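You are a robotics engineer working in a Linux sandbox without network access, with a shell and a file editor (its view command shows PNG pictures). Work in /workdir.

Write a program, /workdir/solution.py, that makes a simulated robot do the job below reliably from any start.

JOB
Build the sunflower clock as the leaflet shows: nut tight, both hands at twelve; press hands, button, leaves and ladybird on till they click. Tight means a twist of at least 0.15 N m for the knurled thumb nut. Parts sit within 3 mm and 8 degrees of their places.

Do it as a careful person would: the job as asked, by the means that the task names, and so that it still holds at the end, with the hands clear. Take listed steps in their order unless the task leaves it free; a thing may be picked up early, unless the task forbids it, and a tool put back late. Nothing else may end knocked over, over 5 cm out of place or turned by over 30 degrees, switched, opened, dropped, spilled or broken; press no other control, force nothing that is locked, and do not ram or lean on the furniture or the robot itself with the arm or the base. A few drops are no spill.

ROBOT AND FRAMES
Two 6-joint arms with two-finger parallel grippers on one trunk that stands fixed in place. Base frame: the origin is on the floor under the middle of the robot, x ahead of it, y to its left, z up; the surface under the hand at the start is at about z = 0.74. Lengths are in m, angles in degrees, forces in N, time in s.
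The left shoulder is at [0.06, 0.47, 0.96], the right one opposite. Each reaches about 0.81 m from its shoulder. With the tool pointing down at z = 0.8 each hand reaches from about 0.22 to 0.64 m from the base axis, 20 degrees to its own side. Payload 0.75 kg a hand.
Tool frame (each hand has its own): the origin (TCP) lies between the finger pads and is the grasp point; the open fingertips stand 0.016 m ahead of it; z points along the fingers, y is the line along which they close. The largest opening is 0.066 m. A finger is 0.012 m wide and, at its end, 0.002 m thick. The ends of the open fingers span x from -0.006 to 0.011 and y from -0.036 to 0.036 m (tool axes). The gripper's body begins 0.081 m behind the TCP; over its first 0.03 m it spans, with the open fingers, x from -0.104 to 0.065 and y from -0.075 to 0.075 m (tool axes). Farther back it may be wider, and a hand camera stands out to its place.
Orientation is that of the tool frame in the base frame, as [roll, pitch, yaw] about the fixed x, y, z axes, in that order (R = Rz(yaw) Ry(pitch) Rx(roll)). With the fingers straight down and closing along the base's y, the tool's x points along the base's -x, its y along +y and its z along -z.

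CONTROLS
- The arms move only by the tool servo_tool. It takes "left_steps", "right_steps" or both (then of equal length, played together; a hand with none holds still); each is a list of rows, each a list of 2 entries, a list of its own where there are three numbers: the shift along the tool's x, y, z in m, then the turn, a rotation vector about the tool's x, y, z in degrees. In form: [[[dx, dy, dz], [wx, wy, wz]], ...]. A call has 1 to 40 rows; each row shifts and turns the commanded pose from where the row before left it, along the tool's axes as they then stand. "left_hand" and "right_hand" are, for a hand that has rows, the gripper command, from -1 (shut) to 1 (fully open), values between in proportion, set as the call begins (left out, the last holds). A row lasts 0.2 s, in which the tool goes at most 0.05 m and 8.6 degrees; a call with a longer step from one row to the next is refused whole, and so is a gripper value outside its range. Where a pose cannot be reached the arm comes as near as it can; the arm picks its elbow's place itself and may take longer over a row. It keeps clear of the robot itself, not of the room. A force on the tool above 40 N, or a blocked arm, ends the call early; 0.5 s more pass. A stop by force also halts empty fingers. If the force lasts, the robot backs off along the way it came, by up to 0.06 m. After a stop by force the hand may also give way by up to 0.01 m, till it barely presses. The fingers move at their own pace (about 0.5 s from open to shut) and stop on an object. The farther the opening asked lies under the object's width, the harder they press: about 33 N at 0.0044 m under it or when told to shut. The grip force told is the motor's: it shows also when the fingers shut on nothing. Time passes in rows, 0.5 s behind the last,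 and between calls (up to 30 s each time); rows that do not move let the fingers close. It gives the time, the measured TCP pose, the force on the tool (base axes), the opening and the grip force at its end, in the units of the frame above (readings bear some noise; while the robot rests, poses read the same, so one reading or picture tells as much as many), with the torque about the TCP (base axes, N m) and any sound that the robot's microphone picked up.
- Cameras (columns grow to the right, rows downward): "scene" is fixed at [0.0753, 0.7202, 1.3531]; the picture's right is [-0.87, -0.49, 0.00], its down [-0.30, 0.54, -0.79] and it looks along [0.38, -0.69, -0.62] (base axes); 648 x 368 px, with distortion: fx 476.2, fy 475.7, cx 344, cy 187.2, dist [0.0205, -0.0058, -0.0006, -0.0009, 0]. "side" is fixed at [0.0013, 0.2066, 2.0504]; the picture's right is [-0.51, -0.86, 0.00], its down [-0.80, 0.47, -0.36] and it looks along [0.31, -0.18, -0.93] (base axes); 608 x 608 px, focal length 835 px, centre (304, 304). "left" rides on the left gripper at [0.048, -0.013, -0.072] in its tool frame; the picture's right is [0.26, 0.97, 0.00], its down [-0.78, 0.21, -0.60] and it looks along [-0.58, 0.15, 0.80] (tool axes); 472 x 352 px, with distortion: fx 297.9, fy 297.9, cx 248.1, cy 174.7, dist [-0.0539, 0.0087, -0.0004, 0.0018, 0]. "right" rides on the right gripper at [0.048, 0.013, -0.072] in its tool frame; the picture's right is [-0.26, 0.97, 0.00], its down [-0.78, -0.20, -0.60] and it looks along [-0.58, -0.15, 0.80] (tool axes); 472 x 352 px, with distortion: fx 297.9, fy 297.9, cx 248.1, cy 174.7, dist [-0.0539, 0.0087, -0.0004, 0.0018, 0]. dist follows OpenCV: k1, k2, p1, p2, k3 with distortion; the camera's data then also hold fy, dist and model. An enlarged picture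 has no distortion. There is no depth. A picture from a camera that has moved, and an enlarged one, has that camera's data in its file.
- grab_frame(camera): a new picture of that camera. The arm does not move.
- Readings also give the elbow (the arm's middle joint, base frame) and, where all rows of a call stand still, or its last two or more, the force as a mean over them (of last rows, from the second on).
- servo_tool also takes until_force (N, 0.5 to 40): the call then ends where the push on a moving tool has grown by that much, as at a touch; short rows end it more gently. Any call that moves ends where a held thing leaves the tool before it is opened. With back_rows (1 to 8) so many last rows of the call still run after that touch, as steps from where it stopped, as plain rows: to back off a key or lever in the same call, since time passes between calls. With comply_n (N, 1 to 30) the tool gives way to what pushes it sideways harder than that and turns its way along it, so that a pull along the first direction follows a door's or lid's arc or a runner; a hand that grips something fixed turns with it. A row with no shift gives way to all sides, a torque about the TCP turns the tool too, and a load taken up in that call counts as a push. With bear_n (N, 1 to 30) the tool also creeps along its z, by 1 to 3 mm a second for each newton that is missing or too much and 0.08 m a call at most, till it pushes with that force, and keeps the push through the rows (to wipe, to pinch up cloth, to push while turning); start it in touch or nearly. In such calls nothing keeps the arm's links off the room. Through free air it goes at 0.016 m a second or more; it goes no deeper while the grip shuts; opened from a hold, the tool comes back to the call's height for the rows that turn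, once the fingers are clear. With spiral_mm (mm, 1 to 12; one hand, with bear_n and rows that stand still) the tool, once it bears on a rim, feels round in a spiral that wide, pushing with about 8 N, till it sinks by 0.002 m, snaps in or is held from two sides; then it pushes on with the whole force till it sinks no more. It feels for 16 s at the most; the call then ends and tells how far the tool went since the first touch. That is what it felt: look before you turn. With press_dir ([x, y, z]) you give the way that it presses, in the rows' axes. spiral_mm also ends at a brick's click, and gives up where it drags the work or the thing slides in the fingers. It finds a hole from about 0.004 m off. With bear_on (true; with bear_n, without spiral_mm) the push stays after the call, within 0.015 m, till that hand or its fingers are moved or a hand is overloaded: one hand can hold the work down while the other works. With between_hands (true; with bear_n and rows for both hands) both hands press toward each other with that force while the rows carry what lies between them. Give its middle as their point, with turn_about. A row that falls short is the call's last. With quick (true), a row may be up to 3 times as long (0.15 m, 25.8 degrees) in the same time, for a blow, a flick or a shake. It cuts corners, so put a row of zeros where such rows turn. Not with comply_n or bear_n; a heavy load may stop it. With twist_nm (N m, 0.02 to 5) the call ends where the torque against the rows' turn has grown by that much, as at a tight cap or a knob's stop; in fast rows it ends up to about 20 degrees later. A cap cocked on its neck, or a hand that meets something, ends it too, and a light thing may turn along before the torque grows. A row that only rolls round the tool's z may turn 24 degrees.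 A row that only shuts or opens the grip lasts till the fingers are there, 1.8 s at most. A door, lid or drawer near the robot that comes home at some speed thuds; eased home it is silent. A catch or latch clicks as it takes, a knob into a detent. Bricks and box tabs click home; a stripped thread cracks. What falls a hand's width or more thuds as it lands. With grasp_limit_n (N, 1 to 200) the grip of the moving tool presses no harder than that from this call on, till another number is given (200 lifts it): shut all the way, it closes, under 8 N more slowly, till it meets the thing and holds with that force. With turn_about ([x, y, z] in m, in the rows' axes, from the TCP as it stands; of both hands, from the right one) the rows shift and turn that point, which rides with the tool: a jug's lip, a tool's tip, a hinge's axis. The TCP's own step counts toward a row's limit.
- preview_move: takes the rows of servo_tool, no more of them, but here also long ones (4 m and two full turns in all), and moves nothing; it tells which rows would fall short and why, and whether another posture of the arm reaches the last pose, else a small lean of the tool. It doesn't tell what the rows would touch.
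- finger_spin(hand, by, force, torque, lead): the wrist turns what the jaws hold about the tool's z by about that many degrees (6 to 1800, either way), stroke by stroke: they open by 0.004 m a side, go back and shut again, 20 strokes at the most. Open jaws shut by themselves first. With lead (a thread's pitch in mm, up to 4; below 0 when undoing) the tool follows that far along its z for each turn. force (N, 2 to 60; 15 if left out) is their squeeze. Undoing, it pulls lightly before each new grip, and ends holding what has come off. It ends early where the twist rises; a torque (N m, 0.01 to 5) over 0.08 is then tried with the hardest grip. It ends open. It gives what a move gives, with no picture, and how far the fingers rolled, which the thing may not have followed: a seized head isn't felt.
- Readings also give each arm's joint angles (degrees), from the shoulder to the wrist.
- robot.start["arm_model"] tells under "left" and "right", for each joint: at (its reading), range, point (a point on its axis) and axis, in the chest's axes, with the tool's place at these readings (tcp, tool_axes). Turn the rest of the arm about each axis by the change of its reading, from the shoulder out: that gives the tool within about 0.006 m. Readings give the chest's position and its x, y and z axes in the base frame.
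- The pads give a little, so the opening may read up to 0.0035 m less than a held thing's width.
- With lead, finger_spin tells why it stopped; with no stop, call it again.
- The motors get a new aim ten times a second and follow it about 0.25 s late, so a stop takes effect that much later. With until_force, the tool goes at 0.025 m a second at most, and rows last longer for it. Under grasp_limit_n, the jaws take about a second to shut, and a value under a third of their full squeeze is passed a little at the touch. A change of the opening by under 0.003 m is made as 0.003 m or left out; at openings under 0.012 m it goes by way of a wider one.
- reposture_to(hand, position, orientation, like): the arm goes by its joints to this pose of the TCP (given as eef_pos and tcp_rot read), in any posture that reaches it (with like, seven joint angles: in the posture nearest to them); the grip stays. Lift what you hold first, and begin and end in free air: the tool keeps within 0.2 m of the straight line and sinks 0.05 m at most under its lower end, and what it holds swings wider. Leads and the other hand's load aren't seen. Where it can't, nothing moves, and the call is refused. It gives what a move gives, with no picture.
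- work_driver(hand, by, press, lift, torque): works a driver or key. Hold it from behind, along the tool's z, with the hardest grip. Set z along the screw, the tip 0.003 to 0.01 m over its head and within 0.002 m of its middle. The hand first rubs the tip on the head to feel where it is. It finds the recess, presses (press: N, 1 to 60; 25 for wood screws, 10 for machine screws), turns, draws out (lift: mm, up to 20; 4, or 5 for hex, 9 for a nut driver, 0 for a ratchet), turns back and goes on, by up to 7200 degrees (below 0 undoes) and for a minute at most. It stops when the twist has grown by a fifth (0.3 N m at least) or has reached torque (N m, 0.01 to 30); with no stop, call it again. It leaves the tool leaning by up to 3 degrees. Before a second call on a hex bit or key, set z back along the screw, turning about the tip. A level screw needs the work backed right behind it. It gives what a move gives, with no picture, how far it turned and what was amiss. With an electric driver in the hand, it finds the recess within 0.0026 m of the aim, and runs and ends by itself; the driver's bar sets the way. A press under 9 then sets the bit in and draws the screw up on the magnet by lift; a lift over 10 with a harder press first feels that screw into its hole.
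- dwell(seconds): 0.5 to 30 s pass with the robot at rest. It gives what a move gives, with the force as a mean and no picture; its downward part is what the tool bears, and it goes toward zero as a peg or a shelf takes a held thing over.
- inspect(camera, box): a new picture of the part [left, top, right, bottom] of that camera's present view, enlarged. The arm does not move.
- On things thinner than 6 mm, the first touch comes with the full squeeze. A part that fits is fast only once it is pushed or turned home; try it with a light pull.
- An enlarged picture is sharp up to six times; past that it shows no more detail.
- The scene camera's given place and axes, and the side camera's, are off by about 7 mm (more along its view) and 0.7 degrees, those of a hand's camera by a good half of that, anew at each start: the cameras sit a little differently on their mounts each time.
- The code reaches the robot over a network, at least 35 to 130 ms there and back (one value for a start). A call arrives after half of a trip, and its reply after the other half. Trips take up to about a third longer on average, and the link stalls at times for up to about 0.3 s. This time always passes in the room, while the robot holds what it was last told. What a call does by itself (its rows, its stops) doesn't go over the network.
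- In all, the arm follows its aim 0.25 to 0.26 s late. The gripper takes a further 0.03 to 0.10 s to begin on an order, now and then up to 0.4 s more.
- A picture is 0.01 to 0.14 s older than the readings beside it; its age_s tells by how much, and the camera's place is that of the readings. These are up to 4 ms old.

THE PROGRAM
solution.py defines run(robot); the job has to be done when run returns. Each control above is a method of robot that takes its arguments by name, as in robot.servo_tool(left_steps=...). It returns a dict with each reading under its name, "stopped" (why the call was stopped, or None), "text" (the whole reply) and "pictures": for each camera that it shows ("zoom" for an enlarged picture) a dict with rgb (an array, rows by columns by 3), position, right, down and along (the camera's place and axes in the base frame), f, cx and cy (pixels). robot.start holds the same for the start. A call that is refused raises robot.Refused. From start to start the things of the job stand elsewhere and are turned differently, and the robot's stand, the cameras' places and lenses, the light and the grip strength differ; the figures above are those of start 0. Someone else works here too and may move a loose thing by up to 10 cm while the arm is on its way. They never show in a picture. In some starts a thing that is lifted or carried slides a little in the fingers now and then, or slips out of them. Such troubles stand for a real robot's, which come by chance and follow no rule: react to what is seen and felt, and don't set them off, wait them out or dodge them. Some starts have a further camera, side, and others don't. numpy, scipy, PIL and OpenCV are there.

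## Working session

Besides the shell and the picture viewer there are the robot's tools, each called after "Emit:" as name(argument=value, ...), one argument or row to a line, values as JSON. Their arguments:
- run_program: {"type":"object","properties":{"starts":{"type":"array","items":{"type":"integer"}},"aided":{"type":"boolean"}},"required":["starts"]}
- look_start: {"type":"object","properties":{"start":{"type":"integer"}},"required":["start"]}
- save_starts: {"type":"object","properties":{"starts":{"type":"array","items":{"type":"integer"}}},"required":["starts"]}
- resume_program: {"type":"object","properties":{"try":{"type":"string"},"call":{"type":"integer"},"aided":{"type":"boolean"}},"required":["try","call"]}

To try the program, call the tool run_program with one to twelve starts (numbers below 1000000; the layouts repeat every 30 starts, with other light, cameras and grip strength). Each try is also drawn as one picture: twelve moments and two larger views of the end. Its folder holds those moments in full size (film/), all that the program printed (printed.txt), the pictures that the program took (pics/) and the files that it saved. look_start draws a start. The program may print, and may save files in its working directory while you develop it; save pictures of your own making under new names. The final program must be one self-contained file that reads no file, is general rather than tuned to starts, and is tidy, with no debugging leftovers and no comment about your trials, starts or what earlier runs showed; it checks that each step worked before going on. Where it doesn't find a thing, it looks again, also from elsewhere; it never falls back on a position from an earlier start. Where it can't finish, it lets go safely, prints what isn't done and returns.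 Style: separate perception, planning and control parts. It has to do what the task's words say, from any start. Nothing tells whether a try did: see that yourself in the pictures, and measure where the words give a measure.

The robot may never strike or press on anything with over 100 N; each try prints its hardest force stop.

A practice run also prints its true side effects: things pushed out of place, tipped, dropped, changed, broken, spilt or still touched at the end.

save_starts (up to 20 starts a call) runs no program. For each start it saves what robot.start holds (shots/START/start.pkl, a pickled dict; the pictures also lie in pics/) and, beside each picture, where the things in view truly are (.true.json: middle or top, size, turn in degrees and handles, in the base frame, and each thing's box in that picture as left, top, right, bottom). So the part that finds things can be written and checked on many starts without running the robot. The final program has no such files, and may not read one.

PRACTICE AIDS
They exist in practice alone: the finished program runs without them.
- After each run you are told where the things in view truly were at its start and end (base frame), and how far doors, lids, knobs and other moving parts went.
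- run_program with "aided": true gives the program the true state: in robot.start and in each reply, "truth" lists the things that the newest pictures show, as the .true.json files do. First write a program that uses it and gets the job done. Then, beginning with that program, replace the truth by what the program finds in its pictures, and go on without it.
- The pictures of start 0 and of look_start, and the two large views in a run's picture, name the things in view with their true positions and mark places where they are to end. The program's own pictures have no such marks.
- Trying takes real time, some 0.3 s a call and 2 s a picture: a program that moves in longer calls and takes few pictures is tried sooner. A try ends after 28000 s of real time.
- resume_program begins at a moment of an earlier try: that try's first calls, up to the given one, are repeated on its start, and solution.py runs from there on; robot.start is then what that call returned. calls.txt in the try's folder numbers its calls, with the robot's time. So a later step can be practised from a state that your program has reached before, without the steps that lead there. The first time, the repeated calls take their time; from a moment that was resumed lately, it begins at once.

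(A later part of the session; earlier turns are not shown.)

Emit:
run_program(
  starts=[112,1012,1042,1072,1102,1132,1162,1192,1222,1252,1282,1312],
  aided=true,
)

```text
start 112: the program ran to its end; ended at 373 s after 420 calls; force stops 0; side effects: none; picture: runs/042_start112/film.png
truly, at the start (base frame, m): clock stalk middle [0.418, 0.078, 0.787], turned -15.0 degrees; large petal ring middle [0.376, 0.309, 0.745], turned -169.0 degrees; numbered petal ring middle [0.422, -0.157, 0.745], turned -178.0 degrees; seed disc middle [0.573, 0.315, 0.746], turned 120.0 degrees; knurled thumb nut middle [0.279, -0.055, 0.745], turned 174.0 degrees; short hour hand middle [0.2, -0.159, 0.745], turned 7.0 degrees; long minute hand middle [0.296, -0.221, 0.745], turned -169.0 degrees; centre button middle [0.521, 0.083, 0.747], turned -73.0 degrees; leaf pair middle [0.231, 0.246, 0.746], turned -80.0 degrees; foam ladybird middle [0.299, 0.137, 0.749], turned -146.0 degrees; spire middle [0.232, 0.435, 0.758], turned -90.0 degrees; leaflet middle [0.665, 0.007, 0.873], turned -91.0 degrees; pavilion roof middle [0.432, 0.495, 0.763], turned -86.0 degrees; onion dome middle [0.282, 0.505, 0.77], turned -90.0 degrees
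truly, at the end (base frame, m): clock stalk middle [0.418, 0.078, 0.787], turned -15.0 degrees; large petal ring middle [0.376, 0.309, 0.745], turned -169.0 degrees; numbered petal ring middle [0.422, -0.157, 0.745], turned -178.0 degrees; seed disc middle [0.573, 0.315, 0.746], turned 120.0 degrees; knurled thumb nut middle [0.279, -0.055, 0.745], turned 174.0 degrees; short hour hand middle [0.242, -0.144, 0.745], turned 21.0 degrees; long minute hand middle [0.296, -0.221, 0.745], turned -169.0 degrees; centre button middle [0.521, 0.083, 0.747], turned -73.0 degrees; leaf pair middle [0.231, 0.246, 0.746], turned -80.0 degrees; foam ladybird middle [0.299, 0.137, 0.749], turned -146.0 degrees; onion dome middle [0.282, 0.505, 0.77], turned -90.0 degrees; lotus petal middle [0.408, -0.599, 0.788], turned -90.0 degrees; flower urn middle [0.237, 0.585, 0.776], turned -90.0 degrees; spire middle [0.232, 0.435, 0.758], turned -90.0 degrees; pavilion roof middle [0.432, 0.495, 0.763], turned -86.0 degrees; lotus petal middle [0.528, -0.633, 0.788], turned -90.0 degrees
drag [ 0.24 -0.14  0.74] 21 0 0
upright grip 5.6
calls 420 real 466 cpu 52

start 1012: the program ran to its end; ended at 432 s after 458 calls; force stops 0; side effects: none; picture: runs/042_start1012/film.png
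truly, at the start (base frame, m): clock stalk middle [0.418, 0.078, 0.787], turned -15.0 degrees; large petal ring middle [0.376, 0.309, 0.745], turned -169.0 degrees; numbered petal ring middle [0.422, -0.157, 0.745], turned -178.0 degrees; seed disc middle [0.573, 0.315, 0.746], turned 120.0 degrees; knurled thumb nut middle [0.279, -0.055, 0.745], turned 174.0 degrees; short hour hand middle [0.2, -0.159, 0.745], turned 7.0 degrees; long minute hand middle [0.296, -0.221, 0.745], turned -169.0 degrees; centre button middle [0.521, 0.083, 0.747], turned -73.0 degrees; leaf pair middle [0.231, 0.246, 0.746], turned -80.0 degrees; foam ladybird middle [0.299, 0.137, 0.749], turned -146.0 degrees; leaflet middle [0.665, 0.007, 0.873], turned -91.0 degrees
truly, at the end (base frame, m): clock stalk middle [0.418, 0.078, 0.787], turned -15.0 degrees; large petal ring middle [0.376, 0.309, 0.745], turned -169.0 degrees; numbered petal ring middle [0.422, -0.157, 0.745], turned -178.0 degrees; seed disc middle [0.573, 0.315, 0.746], turned 120.0 degrees; knurled thumb nut middle [0.279, -0.055, 0.745], turned 174.0 degrees; short hour hand middle [0.277, -0.128, 0.745], turned 35.0 degrees; long minute hand middle [0.296, -0.221, 0.745], turned -169.0 degrees; centre button middle [0.521, 0.083, 0.747], turned -73.0 degrees; leaf pair middle [0.231, 0.246, 0.746], turned -80.0 degrees; foam ladybird middle [0.299, 0.137, 0.749], turned -146.0 degrees; onion dome middle [0.282, 0.505, 0.77], turned -90.0 degrees; flower urn middle [0.237, 0.585, 0.776], turned -90.0 degrees; spire middle [0.232, 0.435, 0.758], turned -90.0 degrees; pavilion roof middle [0.432, 0.495, 0.763], turned -86.0 degrees; pavilion floor middle [0.377, 0.72, 0.754], turned -90.0 degrees; leaflet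 middle [0.665, 0.007, 0.873], turned -91.0 degrees
drag [ 0.24 -0.15  0.74] 14 0 0
drag [ 0.28 -0.13  0.74] 35 0 0
upright grip 0.0
calls 458 real 497 cpu 55

start 1042: the program ran to its end; ended at 245 s after 257 calls; force stops 0; side effects: none; picture: runs/042_start1042/film.png
truly, at the start (base frame, m): clock stalk middle [0.418, 0.078, 0.787], turned -15.0 degrees; large petal ring middle [0.376, 0.309, 0.745], turned -169.0 degrees; numbered petal ring middle [0.422, -0.157, 0.745], turned -178.0 degrees; seed disc middle [0.573, 0.315, 0.746], turned 120.0 degrees; knurled thumb nut middle [0.279, -0.055, 0.745], turned 174.0 degrees; short hour hand middle [0.2, -0.159, 0.745], turned 7.0 degrees; long minute hand middle [0.296, -0.221, 0.745], turned -169.0 degrees; centre button middle [0.521, 0.083, 0.747], turned -73.0 degrees; leaf pair middle [0.231, 0.246, 0.746], turned -80.0 degrees; foam ladybird middle [0.299, 0.137, 0.749], turned -146.0 degrees; leaflet middle [0.665, 0.007, 0.873], turned -91.0 degrees; spire middle [0.232, 0.435, 0.758], turned -90.0 degrees
truly, at the end (base frame, m): clock stalk middle [0.418, 0.078, 0.787], turned -15.0 degrees; large petal ring middle [0.376, 0.309, 0.745], turned -169.0 degrees; numbered petal ring middle [0.422, -0.157, 0.745], turned -178.0 degrees; seed disc middle [0.573, 0.315, 0.746], turned 120.0 degrees; knurled thumb nut middle [0.279, -0.055, 0.745], turned 174.0 degrees; short hour hand middle [0.208, -0.232, 0.745], turned 18.0 degrees; long minute hand middle [0.296, -0.221, 0.745], turned -169.0 degrees; centre button middle [0.521, 0.083, 0.747], turned -73.0 degrees; leaf pair middle [0.231, 0.246, 0.746], turned -80.0 degrees; foam ladybird middle [0.299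, 0.137, 0.749], turned -146.0 degrees; onion dome middle [0.282, 0.505, 0.77], turned -90.0 degrees; flower urn middle [0.237, 0.585, 0.776], turned -90.0 degrees; spire middle [0.232, 0.435, 0.758], turned -90.0 degrees; pavilion roof middle [0.432, 0.495, 0.763], turned -86.0 degrees; pavilion floor middle [0.377, 0.72, 0.754], turned -90.0 degrees; leaflet middle [0.665, 0.007, 0.873], turned -91.0 degrees
Setback: the hour hand is lost from sight.
drag [ 0.21 -0.23  0.74] 18 0 0
Setback: the hour hand is not where it was.
drag [ 0.21 -0.23  0.74] 18 0 0
upright grip 433.0
calls 257 real 312 cpu 37

start 1072: the program ran to its end; ended at 386 s after 413 calls; force stops 0; side effects: none; picture: runs/042_start1072/film.png
truly, at the start (base frame, m): clock stalk middle [0.418, 0.078, 0.787], turned -15.0 degrees; large petal ring middle [0.376, 0.309, 0.745], turned -169.0 degrees; numbered petal ring middle [0.422, -0.157, 0.745], turned -178.0 degrees; seed disc middle [0.573, 0.315, 0.746], turned 120.0 degrees; knurled thumb nut middle [0.279, -0.055, 0.745], turned 174.0 degrees; short hour hand middle [0.2, -0.159, 0.745], turned 7.0 degrees; long minute hand middle [0.296, -0.221, 0.745], turned -169.0 degrees; centre button middle [0.521, 0.083, 0.747], turned -73.0 degrees; leaf pair middle [0.231, 0.246, 0.746], turned -80.0 degrees; foam ladybird middle [0.299, 0.137, 0.749], turned -146.0 degrees; spire middle [0.232, 0.435, 0.758], turned -90.0 degrees; leaflet middle [0.665, 0.007, 0.873], turned -91.0 degrees; onion dome middle [0.282, 0.505, 0.77], turned -90.0 degrees
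truly, at the end (base frame, m): clock stalk middle [0.418, 0.078, 0.787], turned -15.0 degrees; large petal ring middle [0.376, 0.309, 0.745], turned -169.0 degrees; numbered petal ring middle [0.422, -0.157, 0.745], turned -178.0 degrees; seed disc middle [0.573, 0.315, 0.746], turned 120.0 degrees; knurled thumb nut middle [0.279, -0.055, 0.745], turned 174.0 degrees; short hour hand middle [0.245, -0.145, 0.745], turned 14.0 degrees; long minute hand middle [0.296, -0.221, 0.745], turned -169.0 degrees; centre button middle [0.521, 0.083, 0.747], turned -73.0 degrees; leaf pair middle [0.231, 0.246, 0.746], turned -80.0 degrees; foam ladybird middle [0.299, 0.137, 0.749], turned -146.0 degrees; lotus petal middle [0.408, -0.599, 0.788], turned -90.0 degrees; onion dome middle [0.282, 0.505, 0.77], turned -90.0 degrees; flower urn middle [0.237, 0.585, 0.776], turned -90.0 degrees; spire middle [0.232, 0.435, 0.758], turned -90.0 degrees; lotus petal middle [0.408, -0.675, 0.788], turned -90.0 degrees; pavilion roof middle [0.432, 0.495, 0.763], turned -86.0 degrees
drag [ 0.24 -0.14  0.74] 14 0 0
upright grip 7.0
calls 413 real 441 cpu 53

start 1102: the program ran to its end; ended at 404 s after 420 calls; force stops 0; side effects: none; picture: runs/042_start1102/film.png
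truly, at the start (base frame, m): clock stalk middle [0.418, 0.078, 0.787], turned -15.0 degrees; large petal ring middle [0.376, 0.309, 0.745], turned -169.0 degrees; numbered petal ring middle [0.422, -0.157, 0.745], turned -178.0 degrees; seed disc middle [0.573, 0.315, 0.746], turned 120.0 degrees; knurled thumb nut middle [0.279, -0.055, 0.745], turned 174.0 degrees; short hour hand middle [0.2, -0.159, 0.745], turned 7.0 degrees; long minute hand middle [0.296, -0.221, 0.745], turned -169.0 degrees; centre button middle [0.521, 0.083, 0.747], turned -73.0 degrees; leaf pair middle [0.231, 0.246, 0.746], turned -80.0 degrees; foam ladybird middle [0.299, 0.137, 0.749], turned -146.0 degrees; leaflet middle [0.665, 0.007, 0.873], turned -91.0 degrees; spire middle [0.232, 0.435, 0.758], turned -90.0 degrees
truly, at the end (base frame, m): clock stalk middle [0.418, 0.078, 0.787], turned -15.0 degrees; large petal ring middle [0.376, 0.309, 0.745], turned -169.0 degrees; numbered petal ring middle [0.422, -0.157, 0.745], turned -178.0 degrees; seed disc middle [0.573, 0.315, 0.746], turned 120.0 degrees; knurled thumb nut middle [0.279, -0.055, 0.745], turned 174.0 degrees; short hour hand middle [0.242, -0.144, 0.745], turned 23.0 degrees; long minute hand middle [0.296, -0.221, 0.745], turned -169.0 degrees; centre button middle [0.521, 0.083, 0.747], turned -73.0 degrees; leaf pair middle [0.231, 0.246, 0.746], turned -80.0 degrees; foam ladybird middle [0.299, 0.137, 0.749], turned -146.0 degrees; onion dome middle [0.282, 0.505, 0.77], turned -90.0 degrees; lotus petal middle [0.408, -0.599, 0.788], turned -90.0 degrees; flower urn middle [0.237, 0.585, 0.776], turned -90.0 degrees; spire middle [0.232, 0.435, 0.758], turned -90.0 degrees; lotus petal middle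 [0.408, -0.675, 0.788], turned -90.0 degrees; pavilion roof middle [0.432, 0.495, 0.763], turned -86.0 degrees
skew [ 0.24 -0.14  0.74] 23 0 0
upright grip 4.9
calls 420 real 455 cpu 51

start 1132: the program ran to its end; ended at 405 s after 432 calls; force stops 0; side effects: none; picture: runs/042_start1132/film.png
truly, at the start (base frame, m): clock stalk middle [0.418, 0.078, 0.787], turned -15.0 degrees; large petal ring middle [0.376, 0.309, 0.745], turned -169.0 degrees; numbered petal ring middle [0.422, -0.157, 0.745], turned -178.0 degrees; seed disc middle [0.573, 0.315, 0.746], turned 120.0 degrees; knurled thumb nut middle [0.279, -0.055, 0.745], turned 174.0 degrees; short hour hand middle [0.2, -0.159, 0.745], turned 7.0 degrees; long minute hand middle [0.296, -0.221, 0.745], turned -169.0 degrees; centre button middle [0.521, 0.083, 0.747], turned -73.0 degrees; leaf pair middle [0.231, 0.246, 0.746], turned -80.0 degrees; foam ladybird middle [0.299, 0.137, 0.749], turned -146.0 degrees; leaflet middle [0.665, 0.007, 0.873], turned -91.0 degrees; spire middle [0.232, 0.435, 0.758], turned -90.0 degrees; onion dome middle [0.282, 0.505, 0.77], turned -90.0 degrees
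truly, at the end (base frame, m): clock stalk middle [0.418, 0.078, 0.787], turned -15.0 degrees; large petal ring middle [0.376, 0.309, 0.745], turned -169.0 degrees; numbered petal ring middle [0.422, -0.157, 0.745], turned -178.0 degrees; seed disc middle [0.573, 0.315, 0.746], turned 120.0 degrees; knurled thumb nut middle [0.279, -0.055, 0.745], turned 174.0 degrees; short hour hand middle [0.278, -0.129, 0.745], turned 30.0 degrees; long minute hand middle [0.296, -0.221, 0.745], turned -169.0 degrees; centre button middle [0.521, 0.083, 0.747], turned -73.0 degrees; leaf pair middle [0.231, 0.246, 0.746], turned -80.0 degrees; foam ladybird middle [0.299, 0.137, 0.749], turned -146.0 degrees; onion dome middle [0.282, 0.505, 0.77], turned -90.0 degrees; flower urn middle [0.237, 0.585, 0.776], turned -90.0 degrees; spire middle [0.232, 0.435, 0.758], turned -90.0 degrees; pavilion roof middle [0.432, 0.495, 0.763], turned -86.0 degrees; pavilion floor middle [0.377, 0.72, 0.754], turned -90.0 degrees; leaflet middle [0.665, 0.007, 0.873], turned -91.0 degrees
drag [ 0.24 -0.14  0.74] 10 0 0
drag [ 0.28 -0.13  0.74] 30 0 0
upright grip 0.0
calls 432 real 462 cpu 53

start 1162: the program ran to its end; ended at 381 s after 396 calls; force stops 0; side effects: none; picture: runs/042_start1162/film.png
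truly, at the start (base frame, m): clock stalk middle [0.418, 0.078, 0.787], turned -15.0 degrees; large petal ring middle [0.376, 0.309, 0.745], turned -169.0 degrees; numbered petal ring middle [0.422, -0.157, 0.745], turned -178.0 degrees; seed disc middle [0.573, 0.315, 0.746], turned 120.0 degrees; knurled thumb nut middle [0.279, -0.055, 0.745], turned 174.0 degrees; short hour hand middle [0.2, -0.159, 0.745], turned 7.0 degrees; long minute hand middle [0.296, -0.221, 0.745], turned -169.0 degrees; centre button middle [0.521, 0.083, 0.747], turned -73.0 degrees; leaf pair middle [0.231, 0.246, 0.746], turned -80.0 degrees; foam ladybird middle [0.299, 0.137, 0.749], turned -146.0 degrees; leaflet middle [0.665, 0.007, 0.873], turned -91.0 degrees; spire middle [0.232, 0.435, 0.758], turned -90.0 degrees; pavilion roof middle [0.432, 0.495, 0.763], turned -86.0 degrees; onion dome middle [0.282, 0.505, 0.77], turned -90.0 degrees
truly, at the end (base frame, m): clock stalk middle [0.418, 0.078, 0.787], turned -15.0 degrees; large petal ring middle [0.376, 0.309, 0.745], turned -169.0 degrees; numbered petal ring middle [0.422, -0.157, 0.745], turned -178.0 degrees; seed disc middle [0.573, 0.315, 0.746], turned 120.0 degrees; knurled thumb nut middle [0.279, -0.055, 0.745], turned 174.0 degrees; short hour hand middle [0.242, -0.144, 0.745], turned 19.0 degrees; long minute hand middle [0.296, -0.221, 0.745], turned -169.0 degrees; centre button middle [0.521, 0.083, 0.747], turned -73.0 degrees; leaf pair middle [0.231, 0.246, 0.746], turned -80.0 degrees; foam ladybird middle [0.299, 0.137, 0.749], turned -146.0 degrees; onion dome middle [0.282, 0.505, 0.77], turned -90.0 degrees; lotus petal middle [0.408, -0.599, 0.788], turned -90.0 degrees; flower urn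 middle [0.237, 0.585, 0.776], turned -90.0 degrees; spire middle [0.232, 0.435, 0.758], turned -90.0 degrees; lotus petal middle [0.408, -0.675, 0.788], turned -90.0 degrees; pavilion roof middle [0.432, 0.495, 0.763], turned -86.0 degrees
drag [ 0.24 -0.14  0.74] 19 0 0
upright grip 6.0
calls 396 real 446 cpu 52

start 1192: the program ran to its end; ended at 417 s after 464 calls; force stops 0; side effects: none; picture: runs/042_start1192/film.png
truly, at the start (base frame, m): clock stalk middle [0.418, 0.078, 0.787], turned -15.0 degrees; large petal ring middle [0.376, 0.309, 0.745], turned -169.0 degrees; numbered petal ring middle [0.422, -0.157, 0.745], turned -178.0 degrees; seed disc middle [0.573, 0.315, 0.746], turned 120.0 degrees; knurled thumb nut middle [0.279, -0.055, 0.745], turned 174.0 degrees; short hour hand middle [0.2, -0.159, 0.745], turned 7.0 degrees; long minute hand middle [0.296, -0.221, 0.745], turned -169.0 degrees; centre button middle [0.521, 0.083, 0.747], turned -73.0 degrees; leaf pair middle [0.231, 0.246, 0.746], turned -80.0 degrees; foam ladybird middle [0.299, 0.137, 0.749], turned -146.0 degrees; leaflet middle [0.665, 0.007, 0.873], turned -91.0 degrees; lotus petal middle [0.408, -0.599, 0.788], turned -90.0 degrees
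truly, at the end (base frame, m): clock stalk middle [0.418, 0.078, 0.787], turned -15.0 degrees; large petal ring middle [0.376, 0.309, 0.745], turned -169.0 degrees; numbered petal ring middle [0.422, -0.157, 0.745], turned -178.0 degrees; seed disc middle [0.573, 0.315, 0.746], turned 120.0 degrees; knurled thumb nut middle [0.279, -0.055, 0.745], turned 174.0 degrees; short hour hand middle [0.279, -0.129, 0.745], turned 36.0 degrees; long minute hand middle [0.296, -0.221, 0.745], turned -169.0 degrees; centre button middle [0.521, 0.083, 0.747], turned -73.0 degrees; leaf pair middle [0.231, 0.246, 0.746], turned -80.0 degrees; foam ladybird middle [0.299, 0.137, 0.749], turned -146.0 degrees; onion dome middle [0.282, 0.505, 0.77], turned -90.0 degrees; flower urn middle [0.237, 0.585, 0.776], turned -90.0 degrees; spire middle [0.232, 0.435, 0.758], turned -90.0 degrees; pavilion roof middle [0.432, 0.495, 0.763], turned -86.0 degrees; pavilion floor middle [0.377, 0.72, 0.754], turned -90.0 degrees; leaflet middle [0.665, 0.007, 0.873], turned -91.0 degrees
skew [ 0.24 -0.14  0.74] 15 0 0
skew [ 0.28 -0.13  0.74] 36 0 0
upright grip 0.0
calls 464 real 479 cpu 56

start 1222: the program ran to its end; ended at 370 s after 425 calls; force stops 0; side effects: none; picture: runs/042_start1222/film.png
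truly, at the start (base frame, m): clock stalk middle [0.418, 0.078, 0.787], turned -15.0 degrees; large petal ring middle [0.376, 0.309, 0.745], turned -169.0 degrees; numbered petal ring middle [0.422, -0.157, 0.745], turned -178.0 degrees; seed disc middle [0.573, 0.315, 0.746], turned 120.0 degrees; knurled thumb nut middle [0.279, -0.055, 0.745], turned 174.0 degrees; short hour hand middle [0.2, -0.159, 0.745], turned 7.0 degrees; long minute hand middle [0.296, -0.221, 0.745], turned -169.0 degrees; centre button middle [0.521, 0.083, 0.747], turned -73.0 degrees; leaf pair middle [0.231, 0.246, 0.746], turned -80.0 degrees; foam ladybird middle [0.299, 0.137, 0.749], turned -146.0 degrees; leaflet middle [0.665, 0.007, 0.873], turned -91.0 degrees; spire middle [0.232, 0.435, 0.758], turned -90.0 degrees; onion dome middle [0.282, 0.505, 0.77], turned -90.0 degrees; pavilion roof middle [0.432, 0.495, 0.763], turned -86.0 degrees
truly, at the end (base frame, m): clock stalk middle [0.418, 0.078, 0.787], turned -15.0 degrees; large petal ring middle [0.376, 0.309, 0.745], turned -169.0 degrees; numbered petal ring middle [0.422, -0.157, 0.745], turned -178.0 degrees; seed disc middle [0.573, 0.315, 0.746], turned 120.0 degrees; knurled thumb nut middle [0.279, -0.055, 0.745], turned 174.0 degrees; short hour hand middle [0.243, -0.144, 0.745], turned 20.0 degrees; long minute hand middle [0.296, -0.221, 0.745], turned -169.0 degrees; centre button middle [0.521, 0.083, 0.747], turned -73.0 degrees; leaf pair middle [0.231, 0.246, 0.746], turned -80.0 degrees; foam ladybird middle [0.299, 0.137, 0.749], turned -146.0 degrees; lotus petal middle [0.408, -0.599, 0.788], turned -90.0 degrees; onion dome middle [0.282, 0.505, 0.77], turned -90.0 degrees; flower urn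 middle [0.237, 0.585, 0.776], turned -90.0 degrees; spire middle [0.232, 0.435, 0.758], turned -90.0 degrees; lotus petal middle [0.408, -0.675, 0.788], turned -90.0 degrees; pavilion roof middle [0.432, 0.495, 0.763], turned -86.0 degrees
drag [ 0.24 -0.14  0.74] 20 0 0
upright grip 5.3
calls 425 real 451 cpu 51

start 1252: the program ran to its end; ended at 466 s after 489 calls; force stops 0; side effects: none; picture: runs/042_start1252/film.png
truly, at the start (base frame, m): clock stalk middle [0.418, 0.078, 0.787], turned -15.0 degrees; large petal ring middle [0.376, 0.309, 0.745], turned -169.0 degrees; numbered petal ring middle [0.422, -0.157, 0.745], turned -178.0 degrees; seed disc middle [0.573, 0.315, 0.746], turned 120.0 degrees; knurled thumb nut middle [0.279, -0.055, 0.745], turned 174.0 degrees; short hour hand middle [0.2, -0.159, 0.745], turned 7.0 degrees; long minute hand middle [0.296, -0.221, 0.745], turned -169.0 degrees; centre button middle [0.521, 0.083, 0.747], turned -73.0 degrees; leaf pair middle [0.231, 0.246, 0.746], turned -80.0 degrees; foam ladybird middle [0.299, 0.137, 0.749], turned -146.0 degrees; leaflet middle [0.665, 0.007, 0.873], turned -91.0 degrees; spire middle [0.232, 0.435, 0.758], turned -90.0 degrees; pavilion roof middle [0.432, 0.495, 0.763], turned -86.0 degrees; onion dome middle [0.282, 0.505, 0.77], turned -90.0 degrees
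truly, at the end (base frame, m): clock stalk middle [0.418, 0.078, 0.787], turned -15.0 degrees; large petal ring middle [0.376, 0.309, 0.745], turned -169.0 degrees; numbered petal ring middle [0.422, -0.157, 0.745], turned -178.0 degrees; seed disc middle [0.573, 0.315, 0.746], turned 120.0 degrees; knurled thumb nut middle [0.279, -0.055, 0.745], turned 174.0 degrees; short hour hand middle [0.278, -0.129, 0.745], turned 34.0 degrees; long minute hand middle [0.296, -0.221, 0.745], turned -169.0 degrees; centre button middle [0.521, 0.083, 0.747], turned -73.0 degrees; leaf pair middle [0.231, 0.246, 0.746], turned -80.0 degrees; foam ladybird middle [0.299, 0.137, 0.749], turned -146.0 degrees; onion dome middle [0.282, 0.505, 0.77], turned -90.0 degrees; flower urn middle [0.237, 0.585, 0.776], turned -90.0 degrees; spire middle [0.232, 0.435, 0.758], turned -90.0 degrees; pavilion roof middle [0.432, 0.495, 0.763], turned -86.0 degrees; pavilion floor middle [0.377, 0.72, 0.754], turned -90.0 degrees; leaflet middle [0.665, 0.007, 0.873], turned -91.0 degrees
drag [ 0.24 -0.15  0.74] 13 0 0
drag [ 0.28 -0.13  0.74] 34 0 0
upright grip 0.0
calls 489 real 539 cpu 57

start 1282: the program ran to its end; ended at 369 s after 404 calls; force stops 0; side effects: none; picture: runs/042_start1282/film.png
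truly, at the start (base frame, m): clock stalk middle [0.418, 0.078, 0.787], turned -15.0 degrees; large petal ring middle [0.376, 0.309, 0.745], turned -169.0 degrees; numbered petal ring middle [0.422, -0.157, 0.745], turned -178.0 degrees; seed disc middle [0.573, 0.315, 0.746], turned 120.0 degrees; knurled thumb nut middle [0.279, -0.055, 0.745], turned 174.0 degrees; short hour hand middle [0.2, -0.159, 0.745], turned 7.0 degrees; long minute hand middle [0.296, -0.221, 0.745], turned -169.0 degrees; centre button middle [0.521, 0.083, 0.747], turned -73.0 degrees; leaf pair middle [0.231, 0.246, 0.746], turned -80.0 degrees; foam ladybird middle [0.299, 0.137, 0.749], turned -146.0 degrees; leaflet middle [0.665, 0.007, 0.873], turned -91.0 degrees; spire middle [0.232, 0.435, 0.758], turned -90.0 degrees
truly, at the end (base frame, m): clock stalk middle [0.418, 0.078, 0.787], turned -15.0 degrees; large petal ring middle [0.376, 0.309, 0.745], turned -169.0 degrees; numbered petal ring middle [0.422, -0.157, 0.745], turned -178.0 degrees; seed disc middle [0.573, 0.315, 0.746], turned 120.0 degrees; knurled thumb nut middle [0.279, -0.055, 0.745], turned 174.0 degrees; short hour hand middle [0.244, -0.144, 0.745], turned 21.0 degrees; long minute hand middle [0.296, -0.221, 0.745], turned -169.0 degrees; centre button middle [0.521, 0.083, 0.747], turned -73.0 degrees; leaf pair middle [0.231, 0.246, 0.746], turned -80.0 degrees; foam ladybird middle [0.299, 0.137, 0.749], turned -146.0 degrees; onion dome middle [0.282, 0.505, 0.77], turned -90.0 degrees; flower urn middle [0.237, 0.585, 0.776], turned -90.0 degrees; lotus petal middle [0.408, -0.599, 0.788], turned -90.0 degrees; spire middle [0.232, 0.435, 0.758], turned -90.0 degrees; lotus petal middle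 [0.408, -0.675, 0.788], turned -90.0 degrees; pavilion roof middle [0.432, 0.495, 0.763], turned -86.0 degrees
skew [ 0.24 -0.14  0.74] 21 0 0
upright grip 4.9
calls 404 real 456 cpu 49

start 1312: the program ran to its end; ended at 436 s after 463 calls; force stops 0; side effects: none; picture: runs/042_start1312/film.png
truly, at the start (base frame, m): clock stalk middle [0.418, 0.078, 0.787], turned -15.0 degrees; large petal ring middle [0.376, 0.309, 0.745], turned -169.0 degrees; numbered petal ring middle [0.422, -0.157, 0.745], turned -178.0 degrees; seed disc middle [0.573, 0.315, 0.746], turned 120.0 degrees; knurled thumb nut middle [0.279, -0.055, 0.745], turned 174.0 degrees; short hour hand middle [0.2, -0.159, 0.745], turned 7.0 degrees; long minute hand middle [0.296, -0.221, 0.745], turned -169.0 degrees; centre button middle [0.521, 0.083, 0.747], turned -73.0 degrees; leaf pair middle [0.231, 0.246, 0.746], turned -80.0 degrees; foam ladybird middle [0.299, 0.137, 0.749], turned -146.0 degrees; spire middle [0.232, 0.435, 0.758], turned -90.0 degrees; leaflet middle [0.665, 0.007, 0.873], turned -91.0 degrees; onion dome middle [0.282, 0.505, 0.77], turned -90.0 degrees
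truly, at the end (base frame, m): clock stalk middle [0.418, 0.078, 0.787], turned -15.0 degrees; large petal ring middle [0.376, 0.309, 0.745], turned -169.0 degrees; numbered petal ring middle [0.422, -0.157, 0.745], turned -178.0 degrees; seed disc middle [0.573, 0.315, 0.746], turned 120.0 degrees; knurled thumb nut middle [0.279, -0.055, 0.745], turned 174.0 degrees; short hour hand middle [0.278, -0.129, 0.745], turned 37.0 degrees; long minute hand middle [0.296, -0.221, 0.745], turned -169.0 degrees; centre button middle [0.521, 0.083, 0.747], turned -73.0 degrees; leaf pair middle [0.231, 0.246, 0.746], turned -80.0 degrees; foam ladybird middle [0.299, 0.137, 0.749], turned -146.0 degrees; onion dome middle [0.282, 0.505, 0.77], turned -90.0 degrees; flower urn middle [0.237, 0.585, 0.776], turned -90.0 degrees; spire middle [0.232, 0.435, 0.758], turned -90.0 degrees; pavilion roof middle [0.432, 0.495, 0.763], turned -86.0 degrees; pavilion floor middle [0.377, 0.72, 0.754], turned -90.0 degrees; leaflet middle [0.665, 0.007, 0.873], turned -91.0 degrees
skew [ 0.24 -0.14  0.74] 16 0 0
skew [ 0.28 -0.13  0.74] 37 0 0
upright grip 0.0
calls 463 real 519 cpu 54
```

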